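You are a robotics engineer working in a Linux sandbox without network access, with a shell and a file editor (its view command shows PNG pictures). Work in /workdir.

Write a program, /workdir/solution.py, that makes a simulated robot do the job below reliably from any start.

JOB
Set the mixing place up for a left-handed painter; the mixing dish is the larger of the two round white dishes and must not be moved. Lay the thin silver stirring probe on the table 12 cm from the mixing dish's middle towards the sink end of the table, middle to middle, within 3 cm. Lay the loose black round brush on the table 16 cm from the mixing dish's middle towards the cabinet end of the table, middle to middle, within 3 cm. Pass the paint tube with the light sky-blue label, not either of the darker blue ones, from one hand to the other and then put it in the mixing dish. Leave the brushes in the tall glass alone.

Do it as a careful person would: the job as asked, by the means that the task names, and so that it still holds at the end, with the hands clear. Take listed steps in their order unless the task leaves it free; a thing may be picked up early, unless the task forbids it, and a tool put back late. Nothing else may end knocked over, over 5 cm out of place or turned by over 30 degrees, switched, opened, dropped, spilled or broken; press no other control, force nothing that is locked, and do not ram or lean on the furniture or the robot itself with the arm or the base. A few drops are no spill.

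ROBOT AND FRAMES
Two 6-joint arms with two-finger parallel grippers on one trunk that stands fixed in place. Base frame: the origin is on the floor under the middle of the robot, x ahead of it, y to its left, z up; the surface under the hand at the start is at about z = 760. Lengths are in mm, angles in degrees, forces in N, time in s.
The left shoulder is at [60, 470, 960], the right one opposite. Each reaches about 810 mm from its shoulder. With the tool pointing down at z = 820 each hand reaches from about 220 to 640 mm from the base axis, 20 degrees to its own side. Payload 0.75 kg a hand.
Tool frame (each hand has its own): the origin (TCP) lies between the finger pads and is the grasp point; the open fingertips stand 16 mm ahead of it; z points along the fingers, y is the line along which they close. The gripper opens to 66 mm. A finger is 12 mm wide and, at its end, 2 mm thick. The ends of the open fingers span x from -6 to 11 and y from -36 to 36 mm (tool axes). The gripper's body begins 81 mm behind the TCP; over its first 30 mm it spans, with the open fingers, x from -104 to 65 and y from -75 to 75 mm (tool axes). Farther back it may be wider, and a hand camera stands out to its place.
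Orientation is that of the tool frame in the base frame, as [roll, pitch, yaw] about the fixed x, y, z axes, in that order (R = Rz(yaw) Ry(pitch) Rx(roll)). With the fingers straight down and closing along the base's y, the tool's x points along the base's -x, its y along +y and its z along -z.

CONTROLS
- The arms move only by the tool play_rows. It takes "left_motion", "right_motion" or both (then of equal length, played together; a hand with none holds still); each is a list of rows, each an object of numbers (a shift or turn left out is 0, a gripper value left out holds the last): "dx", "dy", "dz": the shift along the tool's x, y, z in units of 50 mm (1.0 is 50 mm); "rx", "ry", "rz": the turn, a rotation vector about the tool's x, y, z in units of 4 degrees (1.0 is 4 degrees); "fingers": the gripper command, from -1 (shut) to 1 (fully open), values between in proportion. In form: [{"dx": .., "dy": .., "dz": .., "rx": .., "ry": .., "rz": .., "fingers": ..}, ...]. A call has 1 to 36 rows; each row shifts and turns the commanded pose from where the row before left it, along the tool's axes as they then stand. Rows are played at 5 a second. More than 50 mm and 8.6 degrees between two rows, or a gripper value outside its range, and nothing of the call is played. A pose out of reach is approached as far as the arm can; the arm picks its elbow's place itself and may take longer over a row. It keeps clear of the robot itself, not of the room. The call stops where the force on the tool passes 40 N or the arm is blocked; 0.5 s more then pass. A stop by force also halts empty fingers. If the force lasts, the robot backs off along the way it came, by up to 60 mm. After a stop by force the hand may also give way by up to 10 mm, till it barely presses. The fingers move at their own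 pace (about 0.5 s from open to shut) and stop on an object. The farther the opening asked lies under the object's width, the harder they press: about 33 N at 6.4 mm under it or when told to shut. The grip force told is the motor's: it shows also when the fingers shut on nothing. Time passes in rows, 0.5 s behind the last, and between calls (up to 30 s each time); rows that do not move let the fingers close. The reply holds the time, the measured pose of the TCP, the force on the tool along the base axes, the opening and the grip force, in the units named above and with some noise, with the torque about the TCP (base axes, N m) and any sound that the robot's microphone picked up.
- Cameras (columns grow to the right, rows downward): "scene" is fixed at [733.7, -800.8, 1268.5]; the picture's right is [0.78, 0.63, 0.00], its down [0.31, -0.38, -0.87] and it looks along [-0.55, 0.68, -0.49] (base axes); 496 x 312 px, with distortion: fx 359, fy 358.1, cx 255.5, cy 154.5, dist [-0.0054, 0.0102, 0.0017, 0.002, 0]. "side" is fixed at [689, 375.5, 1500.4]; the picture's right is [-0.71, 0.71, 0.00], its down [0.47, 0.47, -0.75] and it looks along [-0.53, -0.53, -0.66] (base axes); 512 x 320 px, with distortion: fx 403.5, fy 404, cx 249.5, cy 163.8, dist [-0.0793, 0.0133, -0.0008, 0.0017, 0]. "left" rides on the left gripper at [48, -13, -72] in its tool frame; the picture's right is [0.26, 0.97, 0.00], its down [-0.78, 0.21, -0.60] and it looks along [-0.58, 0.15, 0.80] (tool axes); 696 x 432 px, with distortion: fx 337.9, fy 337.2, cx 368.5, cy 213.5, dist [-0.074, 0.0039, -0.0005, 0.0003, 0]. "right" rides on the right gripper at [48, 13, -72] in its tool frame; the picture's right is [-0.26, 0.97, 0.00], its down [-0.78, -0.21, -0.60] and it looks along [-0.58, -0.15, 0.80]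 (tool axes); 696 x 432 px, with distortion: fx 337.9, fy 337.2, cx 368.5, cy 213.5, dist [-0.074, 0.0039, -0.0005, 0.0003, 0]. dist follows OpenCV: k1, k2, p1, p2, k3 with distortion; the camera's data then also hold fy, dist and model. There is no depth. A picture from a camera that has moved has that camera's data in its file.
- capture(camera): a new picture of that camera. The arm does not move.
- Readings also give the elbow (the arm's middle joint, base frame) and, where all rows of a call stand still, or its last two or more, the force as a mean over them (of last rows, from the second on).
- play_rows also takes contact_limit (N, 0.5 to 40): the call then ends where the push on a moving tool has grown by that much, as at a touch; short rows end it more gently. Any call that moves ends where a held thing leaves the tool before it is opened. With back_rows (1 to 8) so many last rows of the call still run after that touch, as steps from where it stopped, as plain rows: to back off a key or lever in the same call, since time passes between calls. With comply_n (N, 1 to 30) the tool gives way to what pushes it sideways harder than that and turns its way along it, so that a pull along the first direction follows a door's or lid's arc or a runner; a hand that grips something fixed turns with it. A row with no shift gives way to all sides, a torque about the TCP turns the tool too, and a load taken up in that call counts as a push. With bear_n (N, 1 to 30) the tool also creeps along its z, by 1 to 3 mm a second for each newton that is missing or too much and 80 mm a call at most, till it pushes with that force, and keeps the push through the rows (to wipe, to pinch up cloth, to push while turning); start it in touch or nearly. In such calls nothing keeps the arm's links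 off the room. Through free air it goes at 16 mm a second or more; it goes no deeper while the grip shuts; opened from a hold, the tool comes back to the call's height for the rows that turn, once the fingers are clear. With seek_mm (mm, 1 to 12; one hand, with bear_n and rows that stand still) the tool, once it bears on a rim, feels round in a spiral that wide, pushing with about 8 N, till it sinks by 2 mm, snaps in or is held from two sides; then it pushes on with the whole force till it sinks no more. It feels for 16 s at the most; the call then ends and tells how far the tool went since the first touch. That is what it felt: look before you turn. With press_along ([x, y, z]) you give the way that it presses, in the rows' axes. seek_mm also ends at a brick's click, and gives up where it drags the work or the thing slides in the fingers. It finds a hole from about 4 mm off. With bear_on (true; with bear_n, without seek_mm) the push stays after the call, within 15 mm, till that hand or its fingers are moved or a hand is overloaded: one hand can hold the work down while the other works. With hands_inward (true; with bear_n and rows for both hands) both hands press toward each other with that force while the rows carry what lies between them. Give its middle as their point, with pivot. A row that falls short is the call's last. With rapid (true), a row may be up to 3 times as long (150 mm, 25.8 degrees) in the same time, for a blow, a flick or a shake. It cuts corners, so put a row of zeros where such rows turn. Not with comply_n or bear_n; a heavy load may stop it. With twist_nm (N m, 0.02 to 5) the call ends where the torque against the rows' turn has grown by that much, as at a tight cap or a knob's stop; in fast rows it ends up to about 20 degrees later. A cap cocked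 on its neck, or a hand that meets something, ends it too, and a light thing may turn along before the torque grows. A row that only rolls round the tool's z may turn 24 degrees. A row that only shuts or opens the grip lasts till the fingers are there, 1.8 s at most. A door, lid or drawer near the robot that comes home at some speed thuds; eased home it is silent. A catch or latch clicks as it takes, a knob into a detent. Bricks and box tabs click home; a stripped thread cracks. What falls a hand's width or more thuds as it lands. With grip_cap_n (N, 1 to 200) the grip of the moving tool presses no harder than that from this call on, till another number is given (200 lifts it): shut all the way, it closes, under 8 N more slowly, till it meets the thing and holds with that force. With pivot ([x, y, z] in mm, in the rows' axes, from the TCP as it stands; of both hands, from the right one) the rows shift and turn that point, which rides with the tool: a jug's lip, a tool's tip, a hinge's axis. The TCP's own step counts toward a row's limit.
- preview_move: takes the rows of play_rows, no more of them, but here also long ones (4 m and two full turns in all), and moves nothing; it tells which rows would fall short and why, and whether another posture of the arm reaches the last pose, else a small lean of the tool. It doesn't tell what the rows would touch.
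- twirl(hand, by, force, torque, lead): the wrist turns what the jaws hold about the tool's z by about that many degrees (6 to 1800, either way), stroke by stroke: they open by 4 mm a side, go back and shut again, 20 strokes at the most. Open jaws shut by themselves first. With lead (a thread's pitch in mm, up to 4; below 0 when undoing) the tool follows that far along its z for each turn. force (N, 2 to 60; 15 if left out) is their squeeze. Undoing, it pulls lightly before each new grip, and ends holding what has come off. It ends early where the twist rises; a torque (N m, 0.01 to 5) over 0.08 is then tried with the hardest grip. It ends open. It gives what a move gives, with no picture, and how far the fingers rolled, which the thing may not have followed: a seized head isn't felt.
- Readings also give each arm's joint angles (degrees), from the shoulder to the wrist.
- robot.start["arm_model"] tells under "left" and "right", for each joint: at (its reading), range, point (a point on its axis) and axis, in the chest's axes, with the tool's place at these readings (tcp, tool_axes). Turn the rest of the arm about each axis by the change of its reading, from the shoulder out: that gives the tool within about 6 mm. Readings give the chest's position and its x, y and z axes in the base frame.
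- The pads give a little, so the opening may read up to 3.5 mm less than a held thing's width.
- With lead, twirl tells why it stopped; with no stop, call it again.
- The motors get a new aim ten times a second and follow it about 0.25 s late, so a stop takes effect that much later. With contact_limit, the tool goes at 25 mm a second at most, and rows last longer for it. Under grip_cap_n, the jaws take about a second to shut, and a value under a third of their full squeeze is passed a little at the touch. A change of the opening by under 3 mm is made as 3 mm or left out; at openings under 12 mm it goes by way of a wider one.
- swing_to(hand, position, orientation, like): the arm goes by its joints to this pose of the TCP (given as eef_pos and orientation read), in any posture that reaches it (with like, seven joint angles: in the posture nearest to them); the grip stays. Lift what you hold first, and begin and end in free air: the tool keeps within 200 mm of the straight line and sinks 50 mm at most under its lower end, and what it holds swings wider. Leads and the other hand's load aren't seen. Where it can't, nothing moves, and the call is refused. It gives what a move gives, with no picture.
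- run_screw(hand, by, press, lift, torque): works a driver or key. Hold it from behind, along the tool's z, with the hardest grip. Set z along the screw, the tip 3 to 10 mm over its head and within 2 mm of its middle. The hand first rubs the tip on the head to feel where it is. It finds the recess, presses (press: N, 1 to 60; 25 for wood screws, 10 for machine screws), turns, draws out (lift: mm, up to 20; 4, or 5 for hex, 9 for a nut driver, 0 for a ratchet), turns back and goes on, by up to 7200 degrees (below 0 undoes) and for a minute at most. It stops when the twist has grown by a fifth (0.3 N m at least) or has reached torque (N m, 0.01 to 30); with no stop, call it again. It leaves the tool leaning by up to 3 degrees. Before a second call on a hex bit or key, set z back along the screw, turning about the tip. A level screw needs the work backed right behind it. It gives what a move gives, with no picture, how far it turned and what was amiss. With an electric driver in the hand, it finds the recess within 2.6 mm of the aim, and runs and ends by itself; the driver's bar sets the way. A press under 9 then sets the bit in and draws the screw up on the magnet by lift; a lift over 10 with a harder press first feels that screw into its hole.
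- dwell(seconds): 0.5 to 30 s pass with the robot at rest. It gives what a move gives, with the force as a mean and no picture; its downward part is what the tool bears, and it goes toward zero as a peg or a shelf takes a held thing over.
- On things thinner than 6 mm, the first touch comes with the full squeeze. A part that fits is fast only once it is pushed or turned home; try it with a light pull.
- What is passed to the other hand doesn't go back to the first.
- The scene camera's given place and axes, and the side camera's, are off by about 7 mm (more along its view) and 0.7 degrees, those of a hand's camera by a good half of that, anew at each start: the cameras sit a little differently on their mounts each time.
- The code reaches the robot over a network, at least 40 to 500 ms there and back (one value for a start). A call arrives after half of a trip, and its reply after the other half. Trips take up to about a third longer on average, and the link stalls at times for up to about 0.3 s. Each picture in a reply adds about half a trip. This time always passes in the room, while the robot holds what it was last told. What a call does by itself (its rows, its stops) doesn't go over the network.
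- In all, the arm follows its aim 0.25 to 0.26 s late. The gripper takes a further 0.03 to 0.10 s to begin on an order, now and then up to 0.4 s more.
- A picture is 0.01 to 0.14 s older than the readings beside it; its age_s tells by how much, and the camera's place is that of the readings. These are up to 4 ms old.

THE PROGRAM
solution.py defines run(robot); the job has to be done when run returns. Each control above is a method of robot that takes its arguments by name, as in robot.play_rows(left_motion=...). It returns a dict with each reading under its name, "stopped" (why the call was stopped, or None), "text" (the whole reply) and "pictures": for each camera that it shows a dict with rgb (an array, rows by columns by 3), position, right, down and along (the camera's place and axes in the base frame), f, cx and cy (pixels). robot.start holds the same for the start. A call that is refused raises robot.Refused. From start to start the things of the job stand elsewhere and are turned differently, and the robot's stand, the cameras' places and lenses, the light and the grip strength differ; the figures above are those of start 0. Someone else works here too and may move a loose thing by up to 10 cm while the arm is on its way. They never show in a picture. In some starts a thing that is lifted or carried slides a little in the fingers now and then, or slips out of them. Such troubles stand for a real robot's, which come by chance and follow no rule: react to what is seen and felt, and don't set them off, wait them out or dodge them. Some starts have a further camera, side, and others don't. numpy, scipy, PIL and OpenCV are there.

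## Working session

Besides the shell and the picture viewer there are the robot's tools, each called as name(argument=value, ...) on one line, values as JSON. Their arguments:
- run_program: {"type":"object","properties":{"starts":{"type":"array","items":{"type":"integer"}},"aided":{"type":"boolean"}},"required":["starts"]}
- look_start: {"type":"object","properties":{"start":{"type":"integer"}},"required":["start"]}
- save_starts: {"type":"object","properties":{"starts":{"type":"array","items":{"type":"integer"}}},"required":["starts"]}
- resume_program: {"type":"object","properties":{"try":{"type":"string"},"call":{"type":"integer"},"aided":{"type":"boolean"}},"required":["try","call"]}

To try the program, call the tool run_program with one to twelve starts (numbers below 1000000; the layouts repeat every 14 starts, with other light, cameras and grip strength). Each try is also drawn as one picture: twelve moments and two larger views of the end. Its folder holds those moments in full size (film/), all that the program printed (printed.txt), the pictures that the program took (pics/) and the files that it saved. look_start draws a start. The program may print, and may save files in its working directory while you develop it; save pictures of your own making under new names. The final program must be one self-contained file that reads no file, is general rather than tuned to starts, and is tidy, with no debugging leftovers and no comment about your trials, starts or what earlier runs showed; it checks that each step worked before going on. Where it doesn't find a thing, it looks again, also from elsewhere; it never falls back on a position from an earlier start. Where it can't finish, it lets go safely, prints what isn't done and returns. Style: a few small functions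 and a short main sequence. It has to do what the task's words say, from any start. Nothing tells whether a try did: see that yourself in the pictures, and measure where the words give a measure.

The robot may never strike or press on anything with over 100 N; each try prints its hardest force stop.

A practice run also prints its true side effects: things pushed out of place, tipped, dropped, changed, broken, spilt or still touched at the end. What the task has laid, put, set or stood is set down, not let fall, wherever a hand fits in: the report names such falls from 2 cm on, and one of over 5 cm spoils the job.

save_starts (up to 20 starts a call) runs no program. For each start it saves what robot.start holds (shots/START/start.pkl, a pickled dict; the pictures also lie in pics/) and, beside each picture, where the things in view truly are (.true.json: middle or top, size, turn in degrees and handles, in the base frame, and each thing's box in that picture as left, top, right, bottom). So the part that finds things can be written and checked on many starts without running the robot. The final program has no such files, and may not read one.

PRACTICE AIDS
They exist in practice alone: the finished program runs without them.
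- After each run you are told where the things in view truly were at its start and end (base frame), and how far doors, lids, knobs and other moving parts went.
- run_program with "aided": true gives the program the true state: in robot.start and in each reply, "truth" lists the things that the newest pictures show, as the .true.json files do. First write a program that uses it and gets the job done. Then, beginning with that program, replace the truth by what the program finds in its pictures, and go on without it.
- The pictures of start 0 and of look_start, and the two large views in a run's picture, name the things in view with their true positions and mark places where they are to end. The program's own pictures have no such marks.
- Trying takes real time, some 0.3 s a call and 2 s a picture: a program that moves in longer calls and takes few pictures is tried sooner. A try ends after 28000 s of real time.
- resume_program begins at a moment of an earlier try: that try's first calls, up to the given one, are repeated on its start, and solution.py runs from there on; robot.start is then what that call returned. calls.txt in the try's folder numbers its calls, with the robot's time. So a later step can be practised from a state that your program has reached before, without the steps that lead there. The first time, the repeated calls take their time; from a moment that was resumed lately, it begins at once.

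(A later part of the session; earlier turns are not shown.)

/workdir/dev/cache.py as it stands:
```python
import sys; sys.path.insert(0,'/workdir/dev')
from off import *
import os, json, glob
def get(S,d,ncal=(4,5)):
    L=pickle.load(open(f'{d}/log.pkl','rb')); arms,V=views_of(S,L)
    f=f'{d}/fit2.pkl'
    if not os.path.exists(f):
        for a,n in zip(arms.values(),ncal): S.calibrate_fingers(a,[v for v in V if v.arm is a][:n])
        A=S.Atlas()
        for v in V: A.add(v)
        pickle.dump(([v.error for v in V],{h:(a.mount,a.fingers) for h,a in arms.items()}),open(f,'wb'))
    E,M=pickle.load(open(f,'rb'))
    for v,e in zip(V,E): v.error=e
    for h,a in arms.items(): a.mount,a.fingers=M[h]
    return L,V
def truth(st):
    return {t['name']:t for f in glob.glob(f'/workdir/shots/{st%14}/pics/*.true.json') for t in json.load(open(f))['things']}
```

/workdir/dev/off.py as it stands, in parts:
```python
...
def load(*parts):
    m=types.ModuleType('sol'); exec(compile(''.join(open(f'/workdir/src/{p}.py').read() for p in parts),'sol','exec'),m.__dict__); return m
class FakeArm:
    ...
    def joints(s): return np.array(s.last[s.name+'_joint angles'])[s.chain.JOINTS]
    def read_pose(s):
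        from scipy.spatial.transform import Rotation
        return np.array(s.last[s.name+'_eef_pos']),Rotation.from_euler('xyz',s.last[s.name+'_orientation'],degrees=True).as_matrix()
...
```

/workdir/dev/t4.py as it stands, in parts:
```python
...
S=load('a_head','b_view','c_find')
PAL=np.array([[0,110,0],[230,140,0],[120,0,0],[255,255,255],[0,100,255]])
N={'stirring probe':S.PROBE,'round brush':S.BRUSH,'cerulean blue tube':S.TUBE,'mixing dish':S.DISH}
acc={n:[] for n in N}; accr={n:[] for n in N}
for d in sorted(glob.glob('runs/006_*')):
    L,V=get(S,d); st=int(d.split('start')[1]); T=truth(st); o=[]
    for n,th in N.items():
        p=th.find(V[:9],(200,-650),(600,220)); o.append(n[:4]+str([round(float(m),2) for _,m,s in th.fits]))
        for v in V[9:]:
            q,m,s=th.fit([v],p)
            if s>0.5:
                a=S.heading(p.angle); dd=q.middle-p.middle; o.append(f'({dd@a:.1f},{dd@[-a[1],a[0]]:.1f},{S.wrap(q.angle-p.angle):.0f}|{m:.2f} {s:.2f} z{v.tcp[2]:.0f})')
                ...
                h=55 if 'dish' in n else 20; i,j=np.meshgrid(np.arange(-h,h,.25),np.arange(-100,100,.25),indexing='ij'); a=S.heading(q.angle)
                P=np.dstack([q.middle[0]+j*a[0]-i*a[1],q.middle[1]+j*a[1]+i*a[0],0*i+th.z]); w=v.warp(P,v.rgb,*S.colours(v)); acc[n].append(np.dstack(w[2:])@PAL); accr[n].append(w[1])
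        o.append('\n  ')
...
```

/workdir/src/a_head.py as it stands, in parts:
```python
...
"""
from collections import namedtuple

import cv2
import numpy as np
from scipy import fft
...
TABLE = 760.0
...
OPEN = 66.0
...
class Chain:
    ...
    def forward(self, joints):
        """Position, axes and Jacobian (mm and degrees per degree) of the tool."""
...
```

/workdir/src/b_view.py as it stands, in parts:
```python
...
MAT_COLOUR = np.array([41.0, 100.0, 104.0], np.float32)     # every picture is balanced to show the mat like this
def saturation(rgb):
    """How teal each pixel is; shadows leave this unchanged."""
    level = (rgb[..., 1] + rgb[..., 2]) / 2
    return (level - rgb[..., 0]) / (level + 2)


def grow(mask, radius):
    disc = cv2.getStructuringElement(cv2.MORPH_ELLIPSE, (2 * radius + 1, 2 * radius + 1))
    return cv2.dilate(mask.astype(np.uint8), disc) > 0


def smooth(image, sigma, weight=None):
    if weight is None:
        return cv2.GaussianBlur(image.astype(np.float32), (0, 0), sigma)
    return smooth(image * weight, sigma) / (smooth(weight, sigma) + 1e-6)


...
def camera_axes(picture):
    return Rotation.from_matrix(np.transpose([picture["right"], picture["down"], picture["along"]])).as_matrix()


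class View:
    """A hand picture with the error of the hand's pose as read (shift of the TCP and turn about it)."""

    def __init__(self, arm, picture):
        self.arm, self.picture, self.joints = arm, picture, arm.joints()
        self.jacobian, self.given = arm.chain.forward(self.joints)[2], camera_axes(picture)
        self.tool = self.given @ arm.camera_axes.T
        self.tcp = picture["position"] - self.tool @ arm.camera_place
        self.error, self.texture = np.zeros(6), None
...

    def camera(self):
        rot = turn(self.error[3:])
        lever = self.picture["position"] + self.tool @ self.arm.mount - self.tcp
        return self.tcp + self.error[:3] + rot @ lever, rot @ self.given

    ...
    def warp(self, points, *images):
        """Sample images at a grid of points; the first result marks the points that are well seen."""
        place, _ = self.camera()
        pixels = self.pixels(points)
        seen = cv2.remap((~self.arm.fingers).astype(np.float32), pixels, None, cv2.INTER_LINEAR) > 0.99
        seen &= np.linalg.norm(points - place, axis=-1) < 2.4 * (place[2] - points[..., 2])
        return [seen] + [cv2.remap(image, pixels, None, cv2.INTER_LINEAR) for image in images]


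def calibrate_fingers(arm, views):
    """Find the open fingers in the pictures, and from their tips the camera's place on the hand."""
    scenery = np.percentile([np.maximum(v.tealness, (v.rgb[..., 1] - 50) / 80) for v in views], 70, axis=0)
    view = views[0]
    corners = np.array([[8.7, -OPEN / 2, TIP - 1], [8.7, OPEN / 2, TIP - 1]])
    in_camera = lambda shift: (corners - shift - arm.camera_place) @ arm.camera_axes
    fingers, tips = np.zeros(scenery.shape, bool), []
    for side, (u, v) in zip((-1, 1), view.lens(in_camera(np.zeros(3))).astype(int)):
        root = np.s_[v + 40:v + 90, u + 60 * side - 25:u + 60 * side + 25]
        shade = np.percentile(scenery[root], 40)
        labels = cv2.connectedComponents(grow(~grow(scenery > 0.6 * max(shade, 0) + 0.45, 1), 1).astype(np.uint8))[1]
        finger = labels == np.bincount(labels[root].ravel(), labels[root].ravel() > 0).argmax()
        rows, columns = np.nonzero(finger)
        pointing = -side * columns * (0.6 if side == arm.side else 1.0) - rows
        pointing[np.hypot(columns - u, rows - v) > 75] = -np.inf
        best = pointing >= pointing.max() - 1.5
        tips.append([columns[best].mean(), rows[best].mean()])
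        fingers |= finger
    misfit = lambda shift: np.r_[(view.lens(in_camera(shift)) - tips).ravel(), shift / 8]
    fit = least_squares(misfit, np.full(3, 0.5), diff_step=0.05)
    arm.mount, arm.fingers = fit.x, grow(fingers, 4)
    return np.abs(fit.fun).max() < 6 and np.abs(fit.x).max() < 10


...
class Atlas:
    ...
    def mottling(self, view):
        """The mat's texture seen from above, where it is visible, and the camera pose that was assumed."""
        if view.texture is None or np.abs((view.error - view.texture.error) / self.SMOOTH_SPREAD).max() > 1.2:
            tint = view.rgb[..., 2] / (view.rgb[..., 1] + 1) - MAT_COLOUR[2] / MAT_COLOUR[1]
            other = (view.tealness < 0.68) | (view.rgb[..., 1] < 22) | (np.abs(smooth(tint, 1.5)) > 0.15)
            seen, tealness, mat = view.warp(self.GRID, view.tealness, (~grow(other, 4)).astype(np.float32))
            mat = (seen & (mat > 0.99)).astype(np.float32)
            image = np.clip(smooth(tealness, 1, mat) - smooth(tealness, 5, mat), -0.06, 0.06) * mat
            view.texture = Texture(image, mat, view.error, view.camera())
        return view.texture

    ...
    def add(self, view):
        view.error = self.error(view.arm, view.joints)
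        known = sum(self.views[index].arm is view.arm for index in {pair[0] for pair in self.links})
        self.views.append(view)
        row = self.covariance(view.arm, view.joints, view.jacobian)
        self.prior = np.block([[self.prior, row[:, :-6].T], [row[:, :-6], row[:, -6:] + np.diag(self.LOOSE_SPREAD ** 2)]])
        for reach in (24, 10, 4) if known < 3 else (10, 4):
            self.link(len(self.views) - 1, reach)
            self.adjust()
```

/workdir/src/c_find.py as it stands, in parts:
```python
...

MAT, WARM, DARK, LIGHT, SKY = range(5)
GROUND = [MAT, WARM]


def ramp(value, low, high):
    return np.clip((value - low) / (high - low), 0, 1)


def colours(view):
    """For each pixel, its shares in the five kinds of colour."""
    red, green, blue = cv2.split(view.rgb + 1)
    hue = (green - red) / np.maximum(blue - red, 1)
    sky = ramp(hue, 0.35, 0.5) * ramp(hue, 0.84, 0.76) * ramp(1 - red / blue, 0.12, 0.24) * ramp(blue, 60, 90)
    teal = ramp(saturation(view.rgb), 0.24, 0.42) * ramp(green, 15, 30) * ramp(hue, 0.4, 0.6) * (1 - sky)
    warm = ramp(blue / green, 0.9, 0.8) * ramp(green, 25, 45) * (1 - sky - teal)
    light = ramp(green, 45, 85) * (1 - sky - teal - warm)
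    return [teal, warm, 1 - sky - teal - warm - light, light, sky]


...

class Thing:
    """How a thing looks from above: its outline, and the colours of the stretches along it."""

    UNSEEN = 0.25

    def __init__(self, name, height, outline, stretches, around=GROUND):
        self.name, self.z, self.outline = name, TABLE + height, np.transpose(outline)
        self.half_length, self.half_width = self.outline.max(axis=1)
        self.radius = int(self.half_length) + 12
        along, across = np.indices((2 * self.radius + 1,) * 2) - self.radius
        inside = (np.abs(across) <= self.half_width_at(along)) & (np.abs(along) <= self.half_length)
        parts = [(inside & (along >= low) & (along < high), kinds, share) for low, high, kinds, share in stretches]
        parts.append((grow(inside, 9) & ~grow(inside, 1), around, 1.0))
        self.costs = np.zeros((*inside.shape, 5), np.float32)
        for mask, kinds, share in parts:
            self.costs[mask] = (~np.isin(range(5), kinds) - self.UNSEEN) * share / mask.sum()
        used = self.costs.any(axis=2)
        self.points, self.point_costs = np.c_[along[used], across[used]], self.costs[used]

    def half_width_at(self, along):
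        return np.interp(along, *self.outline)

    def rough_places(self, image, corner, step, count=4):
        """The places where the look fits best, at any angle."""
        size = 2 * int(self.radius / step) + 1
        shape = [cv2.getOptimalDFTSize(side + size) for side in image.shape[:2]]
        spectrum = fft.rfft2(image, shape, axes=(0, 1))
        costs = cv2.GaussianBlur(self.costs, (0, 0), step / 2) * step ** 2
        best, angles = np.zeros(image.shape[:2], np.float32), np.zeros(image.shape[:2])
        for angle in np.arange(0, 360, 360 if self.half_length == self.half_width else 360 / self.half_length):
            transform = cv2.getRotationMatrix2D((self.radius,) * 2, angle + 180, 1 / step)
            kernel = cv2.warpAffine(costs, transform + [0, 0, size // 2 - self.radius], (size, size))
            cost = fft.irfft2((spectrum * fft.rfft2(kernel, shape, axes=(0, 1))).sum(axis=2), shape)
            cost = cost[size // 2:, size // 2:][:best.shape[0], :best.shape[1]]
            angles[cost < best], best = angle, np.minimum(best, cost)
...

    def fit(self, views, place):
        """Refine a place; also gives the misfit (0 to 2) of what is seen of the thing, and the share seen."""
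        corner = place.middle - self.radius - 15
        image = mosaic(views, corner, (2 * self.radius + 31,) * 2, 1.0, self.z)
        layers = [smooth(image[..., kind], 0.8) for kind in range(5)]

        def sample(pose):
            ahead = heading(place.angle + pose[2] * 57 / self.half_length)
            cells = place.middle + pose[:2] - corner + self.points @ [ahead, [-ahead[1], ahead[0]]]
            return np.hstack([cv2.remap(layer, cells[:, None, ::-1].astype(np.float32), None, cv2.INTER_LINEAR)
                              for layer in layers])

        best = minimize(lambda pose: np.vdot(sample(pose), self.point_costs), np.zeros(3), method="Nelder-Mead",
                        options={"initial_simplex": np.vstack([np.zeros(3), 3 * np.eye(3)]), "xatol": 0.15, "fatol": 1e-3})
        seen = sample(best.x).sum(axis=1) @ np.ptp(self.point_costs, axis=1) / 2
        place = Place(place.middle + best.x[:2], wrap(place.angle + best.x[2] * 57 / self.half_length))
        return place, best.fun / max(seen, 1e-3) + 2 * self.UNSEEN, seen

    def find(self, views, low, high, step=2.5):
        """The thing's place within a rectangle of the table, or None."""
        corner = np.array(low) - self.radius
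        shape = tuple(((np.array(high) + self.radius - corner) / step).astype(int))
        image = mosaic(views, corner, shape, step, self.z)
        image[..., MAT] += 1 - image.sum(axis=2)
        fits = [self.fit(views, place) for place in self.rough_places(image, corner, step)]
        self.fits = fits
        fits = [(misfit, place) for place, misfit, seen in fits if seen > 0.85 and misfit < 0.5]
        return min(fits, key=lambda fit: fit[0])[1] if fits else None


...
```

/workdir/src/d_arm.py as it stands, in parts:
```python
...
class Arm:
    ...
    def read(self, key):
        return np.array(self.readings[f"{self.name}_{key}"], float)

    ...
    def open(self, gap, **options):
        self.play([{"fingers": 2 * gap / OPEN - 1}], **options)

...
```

View /workdir/view/a.png

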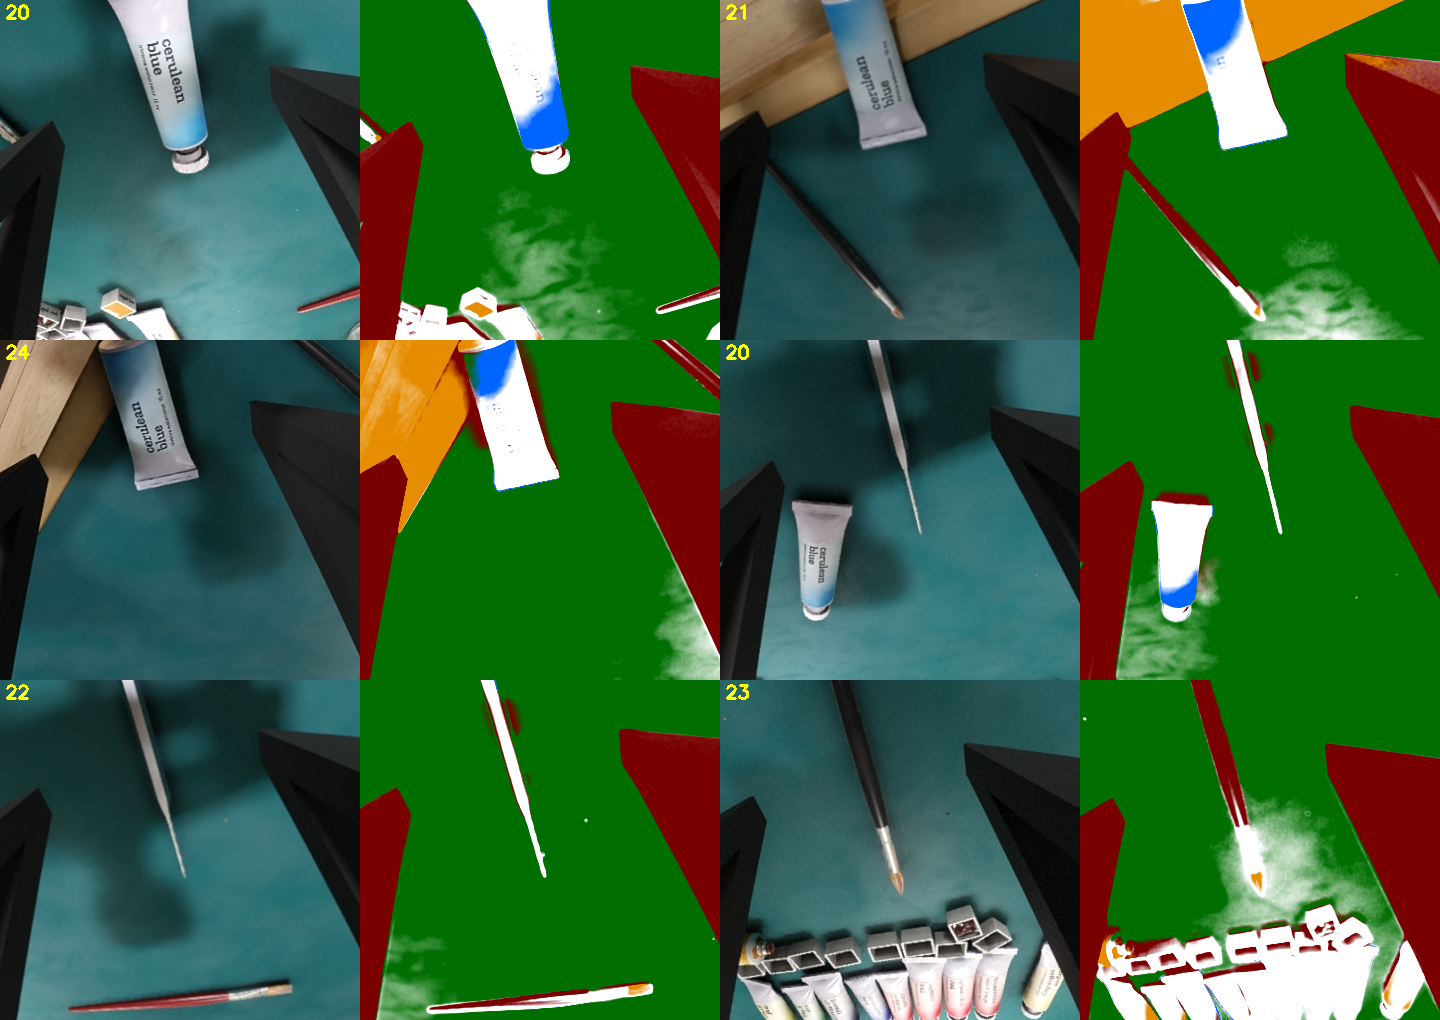

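```bash
cd /workdir; python - <<'E'
s=open('src/b_view.py').read()
a=s.index('class View:'); b=s.index('    def camera(self):')
s=s[:a]+'''@lru_cache(maxsize=12)
def balanced(view):
    rgb = smooth(view.picture["rgb"], 0.7)
    likely = (saturation(rgb) > 0.4) & (rgb[..., 1] > 35)
    return rgb * MAT_COLOUR / np.median(rgb[likely], axis=0) if likely.mean() > 0.03 else rgb


def tealness(view):
    """1 on the mat, 0 on grey things."""
    return saturation(smooth(balanced(view), 1.0)) / saturation(MAT_COLOUR)


class View:
    """A hand picture with the error of the hand's pose as read (shift of the TCP and turn about it)."""

    def __init__(self, arm, picture):
        self.arm, self.picture, self.joints = arm, picture, arm.joints()
        self.jacobian, self.given = arm.chain.forward(self.joints)[2], camera_axes(picture)
        self.tool = self.given @ arm.camera_axes.T
        self.tcp = picture["position"] - self.tool @ arm.camera_place
        self.error, self.texture, self.fingers = np.zeros(6), None, None
        if arm.gap() < OPEN - 3:
            self.fingers = grow(~grow((tealness(self) > 0.5) | (balanced(self)[..., 1] > 80), 3), 6)

'''+s[b:]
s=s.replace('''        seen = cv2.remap((~self.arm.fingers).astype(np.float32), pixels, None, cv2.INTER_LINEAR) > 0.99
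''','''        fingers = self.arm.fingers if self.fingers is None else self.fingers
        seen = cv2.remap((~fingers).astype(np.float32), pixels, None, cv2.INTER_LINEAR) > 0.99
''')
s=s.replace('np.maximum(v.tealness, (v.rgb[..., 1] - 50) / 80)','np.maximum(tealness(v), (balanced(v)[..., 1] - 50) / 80)')
s=s.replace('''            tint = view.rgb[..., 2] / (view.rgb[..., 1] + 1) - MAT_COLOUR[2] / MAT_COLOUR[1]
            other = (view.tealness < 0.68) | (view.rgb[..., 1] < 22) | (np.abs(smooth(tint, 1.5)) > 0.15)
            seen, tealness, mat = view.warp(self.GRID, view.tealness, (~grow(other, 4)).astype(np.float32))
            mat = (seen & (mat > 0.99)).astype(np.float32)
            image = np.clip(smooth(tealness, 1, mat) - smooth(tealness, 5, mat), -0.06, 0.06) * mat
''','''            teal, (_, green, blue) = tealness(view), cv2.split(balanced(view))
            tint = smooth(blue / (green + 1), 1.5) - MAT_COLOUR[2] / MAT_COLOUR[1]
            other = (teal < 0.68) | (green < 22) | (np.abs(tint) > 0.15)
            seen, teal, mat = view.warp(self.GRID, teal, (~grow(other, 4)).astype(np.float32))
            mat = (seen & (mat > 0.99)).astype(np.float32)
            image = np.clip(smooth(teal, 1, mat) - smooth(teal, 5, mat), -0.06, 0.06) * mat
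''')
s=s.replace('(24, 10, 4) if known < 3','(32, 10, 4) if known < 3')
open('src/b_view.py','w').write(s)
s=open('src/a_head.py').read()
s=s.replace('from collections import namedtuple\n','from collections import namedtuple\nfrom functools import lru_cache\nfrom itertools import product\n')
open('src/a_head.py','w').write(s)
s=open('dev/off.py').read()
s=s.replace("    def read_pose(s):","    def gap(s): return s.last[s.name+'_finger_gap']\n    def read_pose(s):")
open('dev/off.py','w').write(s)

s=open('src/c_find.py').read()
s=s.replace('''MAT, WARM, DARK, LIGHT, SKY = range(5)
GROUND = [MAT, WARM]
''','''MAT, WOOD, DARK, LIGHT, SKY = range(5)
''')
s=s.replace('''def colours(view):''','''@lru_cache(maxsize=12)
def colours(view):''').replace('cv2.split(view.rgb + 1)','cv2.split(balanced(view) + 1)')
s=s.replace('''    teal = ramp(saturation(view.rgb), 0.24, 0.42) * ramp(green, 15, 30) * ramp(hue, 0.4, 0.6) * (1 - sky)
    warm = ramp(blue / green, 0.9, 0.8) * ramp(green, 25, 45) * (1 - sky - teal)
    light = ramp(green, 45, 85) * (1 - sky - teal - warm)
    return [teal, warm, 1 - sky - teal - warm - light, light, sky]
''','''    mat = ramp((green - red) / np.minimum(green, 75), 0.24, 0.42) * ramp(green, 15, 30) * ramp(hue, 0.4, 0.6) * (1 - sky)
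    wood = ramp(blue / green, 0.9, 0.8) * ramp(green, 25, 45) * (1 - sky - mat)
    light = ramp(green, 45, 85) * (1 - sky - mat - wood)
    return [mat, wood, 1 - sky - mat - wood - light, light, sky]
''')
a=s.index('class Thing:'); b=s.index('    def half_width_at')
s=s[:a]+'''class Thing:
    """How a thing looks from above, and where and how widely it is gripped.

    The outline gives half widths along the thing. Each stretch of it has a weight, and tells how badly
    each kind of colour fits there (0 to 1; kinds left out do not fit at all).
    """

    UNSEEN = 0.25
    GROUND = {MAT: 0, WOOD: 0, DARK: 0.4}

    def __init__(self, name, height, outline, stretches, grips=(), opening=0):
        self.name, self.z, self.grips, self.opening = name, TABLE + height, grips, opening
        self.outline = np.transpose(outline)
        self.half_length, self.half_width = self.outline.max(axis=1)
        self.radius = int(self.half_length) + 12
        along, across = np.indices((2 * self.radius + 1,) * 2) - self.radius
        inside = (np.abs(across) <= self.half_width_at(along)) & (np.abs(along) <= self.half_length)
        parts = [(inside & (along >= low) & (along < high), weight, fits) for low, high, weight, fits in stretches]
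        parts.append((grow(inside, 9) & ~grow(inside, 1), 0.75, self.GROUND))
        parts.append(((np.abs(across) <= 2) & (np.abs(along) > self.half_length + 1), 0.25, self.GROUND))
        self.costs = np.zeros((*inside.shape, 5), np.float32)
        for mask, weight, fits in parts:
            self.costs[mask] += np.array([fits.get(kind, 1) - self.UNSEEN for kind in range(5)]) * weight / mask.sum()
        used = self.costs.any(axis=2)
        self.points, self.point_costs = np.c_[along[used], across[used]], self.costs[used]

'''+s[b:]
s=s.replace('def fit(self, views, place):','def fit(self, views, place, z=None):').replace("(2 * self.radius + 31,) * 2, 1.0, self.z)","(2 * self.radius + 31,) * 2, 1.0, z or self.z)")
s=s.replace("        self.fits = fits\n","        self.fits = fits  # DBG\n")
s=s.replace("def find(self, views, low, high, step=2.5):","def find(self, views, low, high, share=0.85, step=2.5):").replace("seen > 0.85 and","seen > share and")
a=s.index('DISH = ')
s=s[:a]+'''DISH = Thing("mixing dish", 25, [(52 * np.cos(angle), 52 * np.sin(angle)) for angle in np.linspace(np.pi, 0, 41)],
             [(-53, 53, 1.0, {LIGHT: 0, SKY: 0})])
PROBE = Thing("stirring probe", 3.5, [(-70, 3), (20, 3), (30, 1), (70, 0.5)],
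              [(-70, 25, 0.8, {LIGHT: 0, SKY: 0.2, DARK: 0.5}), (25, 71, 0.2, {LIGHT: 0, SKY: 0, DARK: 0})],
              grips=(-10, -22, 4, -34, -46, -58), opening=30)
BRUSH = Thing("round brush", 4, [(-91, 1.2), (-20, 3.2), (45, 3.5), (80, 3), (91, 1)],
              [(-91, 42, 0.7, {DARK: 0, LIGHT: 0.6}), (44, 72, 0.15, {LIGHT: 0}), (74, 92, 0.15, {WOOD: 0, LIGHT: 0.2})],
              grips=(5, 18, -10, 30, -25, -40), opening=30)
TUBE = Thing("sky-blue tube", 8, [(-40, 14.5), (-36, 14.5), (-25, 12), (0, 10.5), (25, 9.5), (27, 6), (32, 6), (33, 8), (40, 8)],
             [(-40, 0, 0.5, {LIGHT: 0, SKY: 0.7}), (13, 24, 0.35, {SKY: 0, LIGHT: 0.8}), (26, 41, 0.15, {LIGHT: 0, DARK: 0.3})],
             grips=(16, -18), opening=46)


'''
open('src/c_find.py','w').write(s)
s=open('dev/t4.py').read().replace('v.warp(P,v.rgb,','v.warp(P,S.balanced(v),').replace("if s>0.5:","if s>0.7:")
open('dev/t4.py','w').write(s)
E
python dev/t4.py
```

```text
20 stir[0.27, 0.34, 0.34, 0.4] (-2.0,-0.0,0|0.34 1.00 z901) (-3.1,0.0,-0|0.33 0.74 z818) 
   roun[0.25, 0.3, 0.47, 0.3] (0.0,0.0,0|0.17 1.00 z919) (1.0,-0.0,-0|0.13 0.77 z817) (-0.8,0.1,-1|0.21 0.85 z924) 
   ceru[0.26, 0.82, 0.61, 0.72] (4.2,-0.2,-0|0.35 1.00 z901) (13.4,-0.5,-1|0.38 0.99 z818) (2.2,-0.6,2|0.37 1.00 z919) (1.2,-0.2,-0|0.19 1.00 z924) (3.7,-0.7,-0|0.19 1.00 z815) 
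   mixi[0.11, 0.04, 0.27, 0.5] (-0.6,-0.5,-12|0.07 1.00 z894) 
  
21 stir[0.15, 0.28, 0.57, 0.4] (-1.0,-0.2,-0|0.19 1.00 z893) (-3.3,0.1,-0|0.27 0.71 z820) 
   roun[0.12, 0.23, 0.37, 0.38] (-1.0,0.7,-2|0.21 0.83 z893) (1.0,-0.1,-0|0.15 1.00 z919) (2.0,-0.1,0|0.19 0.75 z815) (1.9,-0.2,-0|0.17 1.00 z914) (2.1,0.3,-1|0.17 0.88 z816) 
   ceru[0.37, 0.69, 0.95, 0.77] (-1.4,-0.6,1|0.11 1.00 z914) (-2.2,-0.9,1|0.15 0.89 z816) 
   mixi[0.19, 0.65, 0.15, 0.5] (0.5,0.3,5|0.08 1.00 z910) 
  
22 stir[0.46, 0.48, 0.39, 0.45] (-0.0,-0.0,-0|0.42 1.00 z925) (0.1,-0.0,-1|0.35 0.94 z816) 
   roun[0.26, 0.3, 0.29, 0.37] (0.1,-0.0,-0|0.17 1.00 z925) (0.6,0.6,-1|0.19 0.79 z816) 
   ceru[0.13, 0.6, 0.83, 0.73] (3.5,0.1,-2|0.21 0.98 z915) (1.9,-0.2,-0|0.14 1.00 z917) (4.8,0.1,0|0.21 0.98 z817) 
   mixi[0.07, 0.04, 0.07, 0.22] (0.3,-0.0,8|0.08 1.00 z900) 
  
23 stir[0.26, 0.28, 0.34, 0.4] (3.0,-0.0,-0|0.14 1.00 z908) (3.0,0.0,-0|0.32 1.00 z896) 
   roun[0.18, 0.22, 0.3, 0.25] (1.0,1.2,-2|0.18 0.71 z896) (0.0,0.0,0|0.20 1.00 z917) (1.0,-0.0,-0|0.13 0.74 z816) 
   ceru[0.36, 0.82, 0.58, 0.72] 
   mixi[0.08, 0.06, 1.01, 1.13] (-0.0,-0.9,3|0.05 1.00 z908) 
  
24 stir[0.2, 0.35, 0.45, 0.4] (1.1,-0.0,-0|0.25 1.00 z905) (-1.0,0.0,-0|0.32 0.73 z818) (2.0,-0.0,-0|0.38 0.77 z923) 
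   roun[0.3, 0.38, 0.41, 0.29] (1.2,-0.0,-0|0.14 1.00 z921) (2.0,-0.0,-0|0.13 0.75 z818) 
   ceru[0.16, 0.73, 0.82, 0.59] (-0.5,-0.5,2|0.23 1.00 z905) (0.9,-0.4,1|0.15 0.85 z921) (-0.4,-0.5,-0|0.22 1.00 z923) (-0.3,-0.4,-1|0.26 0.93 z818) 
   mixi[0.09, 0.05, 0.04, 0.62] (-0.1,-0.2,3|0.07 1.00 z912) 
  
25 stir[0.37, 0.37, 0.37, 0.45] (2.0,0.0,-0|0.27 1.00 z897) (-2.0,0.3,1|0.31 0.71 z814) (0.4,0.8,0|0.38 1.00 z915) 
   roun[0.19, 0.33, 0.38, 0.35] (-0.9,-0.2,-0|0.21 0.77 z897) (0.0,0.0,0|0.18 1.00 z915) (1.0,0.0,0|0.11 0.76 z816) 
   ceru[0.16, 0.59, 0.92, 0.07] (-1.1,-0.3,1|0.15 1.00 z915) (-1.0,-0.4,-1|0.15 1.00 z915) (-1.7,-0.1,-1|0.15 0.87 z817) 
   mixi[0.1, 0.04, 0.04, 0.04] (0.3,-0.9,-34|0.07 1.00 z893) 
  
26 stir[0.37, 0.36, 0.43, 0.27] (-4.4,-2.5,-3|0.49 0.84 z898) 
   roun[0.23, 0.21, 0.3, 0.37] (1.0,0.0,0|0.16 1.00 z919) (2.0,0.0,0|0.12 0.73 z818) 
   ceru[0.1, 0.7, 0.76, 1.11] (-0.4,0.2,-0|0.08 0.78 z919) (-0.7,0.1,-1|0.09 1.00 z921) (-1.0,-0.3,-1|0.10 0.83 z822) 
   mixi[0.12, 0.61, 0.05, 1.06] (0.4,-0.7,-36|0.07 1.00 z894) 
  
```

```bash
cd /workdir; python - <<'E'
s=open('src/c_find.py').read()
s=s.replace('''    mat = ramp((green - red) / np.minimum(green, 75), 0.24, 0.42) * ramp(green, 15, 30) * ramp(hue, 0.4, 0.6) * (1 - sky)
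''','''    teal = saturation(balanced(view))
    nearby = np.clip(cv2.morphologyEx(smooth(teal, 2), cv2.MORPH_CLOSE, np.ones((25, 25))), 0.3, 0.62)
    mat = ramp(teal / nearby, 0.5, 0.8) * ramp(green, 15, 30) * ramp(hue, 0.4, 0.6) * (1 - sky)
''')
s=s.replace("    GROUND = {MAT: 0, WOOD: 0, DARK: 0.4}\n","")
s=s.replace("0.75, self.GROUND))","0.75, {MAT: 0, WOOD: 0, DARK: 0.5}))").replace("0.25, self.GROUND))","0.25, {MAT: 0, WOOD: 0}))")
s=s.replace('''[(-70, 3), (20, 3), (30, 1), (70, 0.5)],
              [(-70, 25, 0.8, {LIGHT: 0, SKY: 0.2, DARK: 0.5}), (25, 71, 0.2, {LIGHT: 0, SKY: 0, DARK: 0})],''','''[(-70, 2.5), (20, 2.5), (30, 1), (70, 0.5)],
              [(-70, 25, 0.8, {LIGHT: 0, SKY: 0.2, DARK: 0.7}), (25, 71, 0.2, {LIGHT: 0, SKY: 0.2, DARK: 0.7})],''')
s=s.replace("(grow(inside, 9) & ~grow(inside, 1)","(grow(inside, 9) & ~grow(inside, 2)")
open('src/c_find.py','w').write(s)
s=open('dev/t4.py').read().replace("str([round(float(m),2) for _,m,s in th.fits])","str([round(float(m),2) for q,m,s in th.fits if s>.8 and np.linalg.norm(q.middle-T[n]['centre'][:2])<25])+str([round(float(m),2) for q,m,s in th.fits if s>.6 and np.linalg.norm(q.middle-T[n]['centre'][:2])>=25])")
open('dev/t4.py','w').write(s)
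E
python dev/t4.py
```

```text
20 stir[0.08][0.27, 0.45, 0.45] (-0.9,0.1,-0|0.13 1.00 z901) (-2.0,1.0,-0|0.18 0.76 z818) (-2.0,1.0,-0|0.12 0.74 z924) 
   roun[0.16][0.35, 0.35] (0.5,-0.0,-0|0.10 1.00 z919) (1.0,-0.0,-0|0.11 0.77 z817) (-0.1,0.0,-1|0.18 0.85 z924) 
   ceru[0.19][0.82, 0.57, 0.71] (6.2,-0.4,-1|0.33 1.00 z901) (11.6,-0.3,-2|0.34 0.99 z818) (1.7,-0.3,1|0.25 1.00 z919) (-0.4,-0.1,-0|0.15 1.00 z924) (1.3,-0.4,-0|0.18 1.00 z815) 
   mixi[0.11][] (0.1,-0.8,-34|0.07 1.00 z894) 
  
21 stir[0.06, 0.06][0.28, 0.56] (-0.5,-0.2,0|0.09 1.00 z893) (-1.7,-0.0,0|0.15 0.73 z820) 
   roun[0.09][0.42] (-1.8,0.7,-2|0.20 0.83 z893) (0.9,-0.1,0|0.12 1.00 z919) (1.1,0.1,0|0.09 0.75 z815) (1.0,-0.2,-0|0.13 1.00 z914) (2.0,0.3,-1|0.14 0.87 z816) 
   ceru[0.33][0.71, 0.68, 0.72] (-1.5,-0.5,1|0.09 1.00 z914) (-2.4,-0.8,1|0.15 0.89 z816) 
   mixi[0.22][0.63] (0.7,0.0,1|0.06 1.00 z910) 
  
22 stir[0.08, 0.28, 0.08][0.41] (1.0,-0.0,0|0.04 1.00 z900) (0.0,0.0,0|0.09 1.00 z915) (-1.0,0.4,0|0.18 0.80 z821) (0.0,0.0,0|0.09 0.83 z917) 
   roun[0.24][0.31, 0.4] (-1.0,0.0,-0|0.13 1.00 z925) (-0.2,1.0,-0|0.15 0.79 z816) 
   ceru[0.07][0.6, 0.83, 0.71] (3.4,0.1,-2|0.19 0.98 z915) (1.7,-0.3,-0|0.13 1.00 z917) (4.3,0.1,0|0.20 0.98 z817) 
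   mixi[0.04][] (0.4,-0.1,7|0.07 1.00 z900) 
  
23 stir[0.07, 0.05][0.28, 0.42] (4.1,0.0,-0|0.05 1.00 z908) (3.0,-0.0,0|0.11 1.00 z896) (1.0,0.6,-1|0.19 0.71 z817) 
   roun[0.13][] (0.0,1.2,-2|0.16 0.71 z896) (-0.1,0.0,-0|0.15 1.00 z917) (-0.0,-0.0,-0|0.12 0.74 z816) 
   ceru[0.32][0.57, 0.82, 0.71] 
   mixi[0.05][1.14] (0.4,-1.0,2|0.03 1.00 z908) 
  
24 stir[0.08, 0.27][0.45, 0.44] (-0.1,-0.4,0|0.14 1.00 z905) (-1.0,0.0,-0|0.18 0.74 z818) (-0.1,0.7,1|0.11 0.78 z923) 
   roun[0.27][0.41, 0.45] (0.6,0.0,-1|0.10 0.70 z905) (0.9,-0.0,-0|0.10 1.00 z921) (1.0,0.0,-0|0.11 0.75 z818) 
   ceru[0.12][0.71, 0.81, 0.58] (-0.7,-0.8,2|0.21 1.00 z905) (1.0,-0.6,1|0.13 0.84 z921) (-0.6,-0.6,-1|0.19 1.00 z923) (-0.3,-0.4,-1|0.25 0.93 z818) 
   mixi[0.09][1.19] (-0.2,-0.8,5|0.06 1.00 z912) 
  
25 stir[0.06, 0.25, 0.06, 0.17][] (1.0,-0.0,-1|0.07 1.00 z897) (-0.0,-0.0,-1|0.13 0.74 z814) (2.0,-0.0,-1|0.06 1.00 z915) 
   roun[0.16][0.41, 0.38, 0.39] (-1.0,-0.1,0|0.18 0.77 z897) (0.1,0.0,0|0.12 1.00 z915) (0.7,0.1,0|0.10 0.76 z816) 
   ceru[0.11][0.57] (-1.3,-0.4,1|0.11 1.00 z915) (-0.7,-0.6,-1|0.16 1.00 z915) (-1.8,-0.1,0|0.14 0.87 z817) 
   mixi[0.1][] (1.1,-0.9,-30|0.06 1.00 z893) 
  
26 stir[0.09, 0.22][0.45, 0.44] (0.0,0.0,0|0.13 1.00 z898) (-2.0,0.4,-1|0.07 0.83 z919) (0.9,0.0,-0|0.06 0.91 z921) 
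   roun[0.18][0.36] (1.0,-0.0,0|0.11 1.00 z919) (1.2,-0.0,0|0.10 0.72 z818) 
   ceru[0.08][0.68, 0.78, 0.58] (-0.4,0.2,0|0.05 0.78 z919) (-0.5,0.2,-0|0.07 1.00 z921) (-1.0,-0.1,-1|0.09 0.83 z822) 
   mixi[0.1][0.6, 1.07] (0.1,-1.4,-71|0.05 1.00 z894) 
  
```

```bash
cd /workdir; python - <<'E'
s=open('src/c_find.py').read()
s=s.replace("wood = ramp(blue / green, 0.9, 0.8) * ramp(green, 25, 45)","wood = ramp(blue / red, 0.84, 0.72) * ramp(red, 35, 55)")
open('src/c_find.py','w').write(s)
E
cat > dev/t6.py <<'E'
from cache import *
S=load('a_head','b_view','c_find')
N={'stirring probe':S.PROBE,'round brush':S.BRUSH,'cerulean blue tube':S.TUBE}
for d in sorted(glob.glob('runs/006_*')):
    L,V=get(S,d); st=int(d.split('start')[1]); T=truth(st)
    for n,th in N.items():
        p=th.find(V[:9],(200,-650),(600,220)); o=[]
        for q,m,s in th.fits:
            k=min(T,key=lambda k:np.linalg.norm(q.middle-T[k]['centre'][:2])); dd=np.linalg.norm(q.middle-T[k]['centre'][:2])
            if s>.6 and m<.55: o.append(f'{k[:9]} {dd:.0f} a{q.angle:.0f} m{m:.2f}' if dd<70 else f'{q.middle} a{q.angle:.0f} m{m:.2f}')
        print(st,n[:5],'|'.join(o))
E
python dev/t6.py
```

```text
20 stirr stirring  3 a0 m0.08|stirring  34 a180 m0.27|arylide y 33 a-16 m0.43|stirring  2 a0 m0.08
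20 round round bru 2 a0 m0.17|[128.3 297. ] a122 m0.34|[168.9 328. ] a94 m0.32|[ 153.1 -561.8] a-68 m0.44
20 cerul cerulean  7 a-21 m0.19
21 stirr stirring  3 a-1 m0.06|stirring  37 a178 m0.28|stirring  3 a-1 m0.06|arylide y 53 a-0 m0.45
21 round round bru 4 a-1 m0.09|round bru 23 a179 m0.26
21 cerul cerulean  5 a168 m0.23
22 stirr stirring  12 a-0 m0.08|stirring  12 a180 m0.28|stirring  11 a0 m0.08|arylide y 1 a-7 m0.45
22 round round bru 12 a0 m0.25|[ 164.9 -419.1] a66 m0.38|[162.7 270.9] a-75 m0.33
22 cerul cerulean  13 a-64 m0.07
23 stirr stirring  4 a0 m0.07|stirring  37 a-180 m0.28|[ 645.9 -400.6] a-11 m0.39|stirring  7 a0 m0.05
23 round round bru 5 a-0 m0.13
23 cerul cerulean  5 a-146 m0.36
24 stirr stirring  1 a0 m0.08|stirring  23 a180 m0.27|arylide y 31 a-17 m0.44|arylide y 11 a178 m0.43
24 round round bru 1 a0 m0.27|[ 153.  -477.2] a73 m0.43|[ 155.1 -591.2] a-81 m0.39|[195.1 127.6] a-92 m0.41
24 cerul cerulean  1 a138 m0.12
25 stirr stirring  6 a1 m0.06|stirring  19 a-179 m0.25|stirring  4 a1 m0.06|arylide y 30 a-8 m0.43
25 round round bru 4 a-0 m0.16|[182.7 106.9] a73 m0.36|[ 155.7 -529.1] a60 m0.39|[ 158.8 -624.5] a-103 m0.27
25 cerul cerulean  5 a127 m0.13
26 stirr stirring  2 a-0 m0.09|stirring  5 a-180 m0.22|arylide y 27 a-19 m0.44|[ 639.9 -729.4] a-89 m0.42
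26 round round bru 3 a-0 m0.20|[155.6 272.3] a-69 m0.34|[168.1 311. ] a91 m0.37
26 cerul cerulean  5 a-112 m0.08
```

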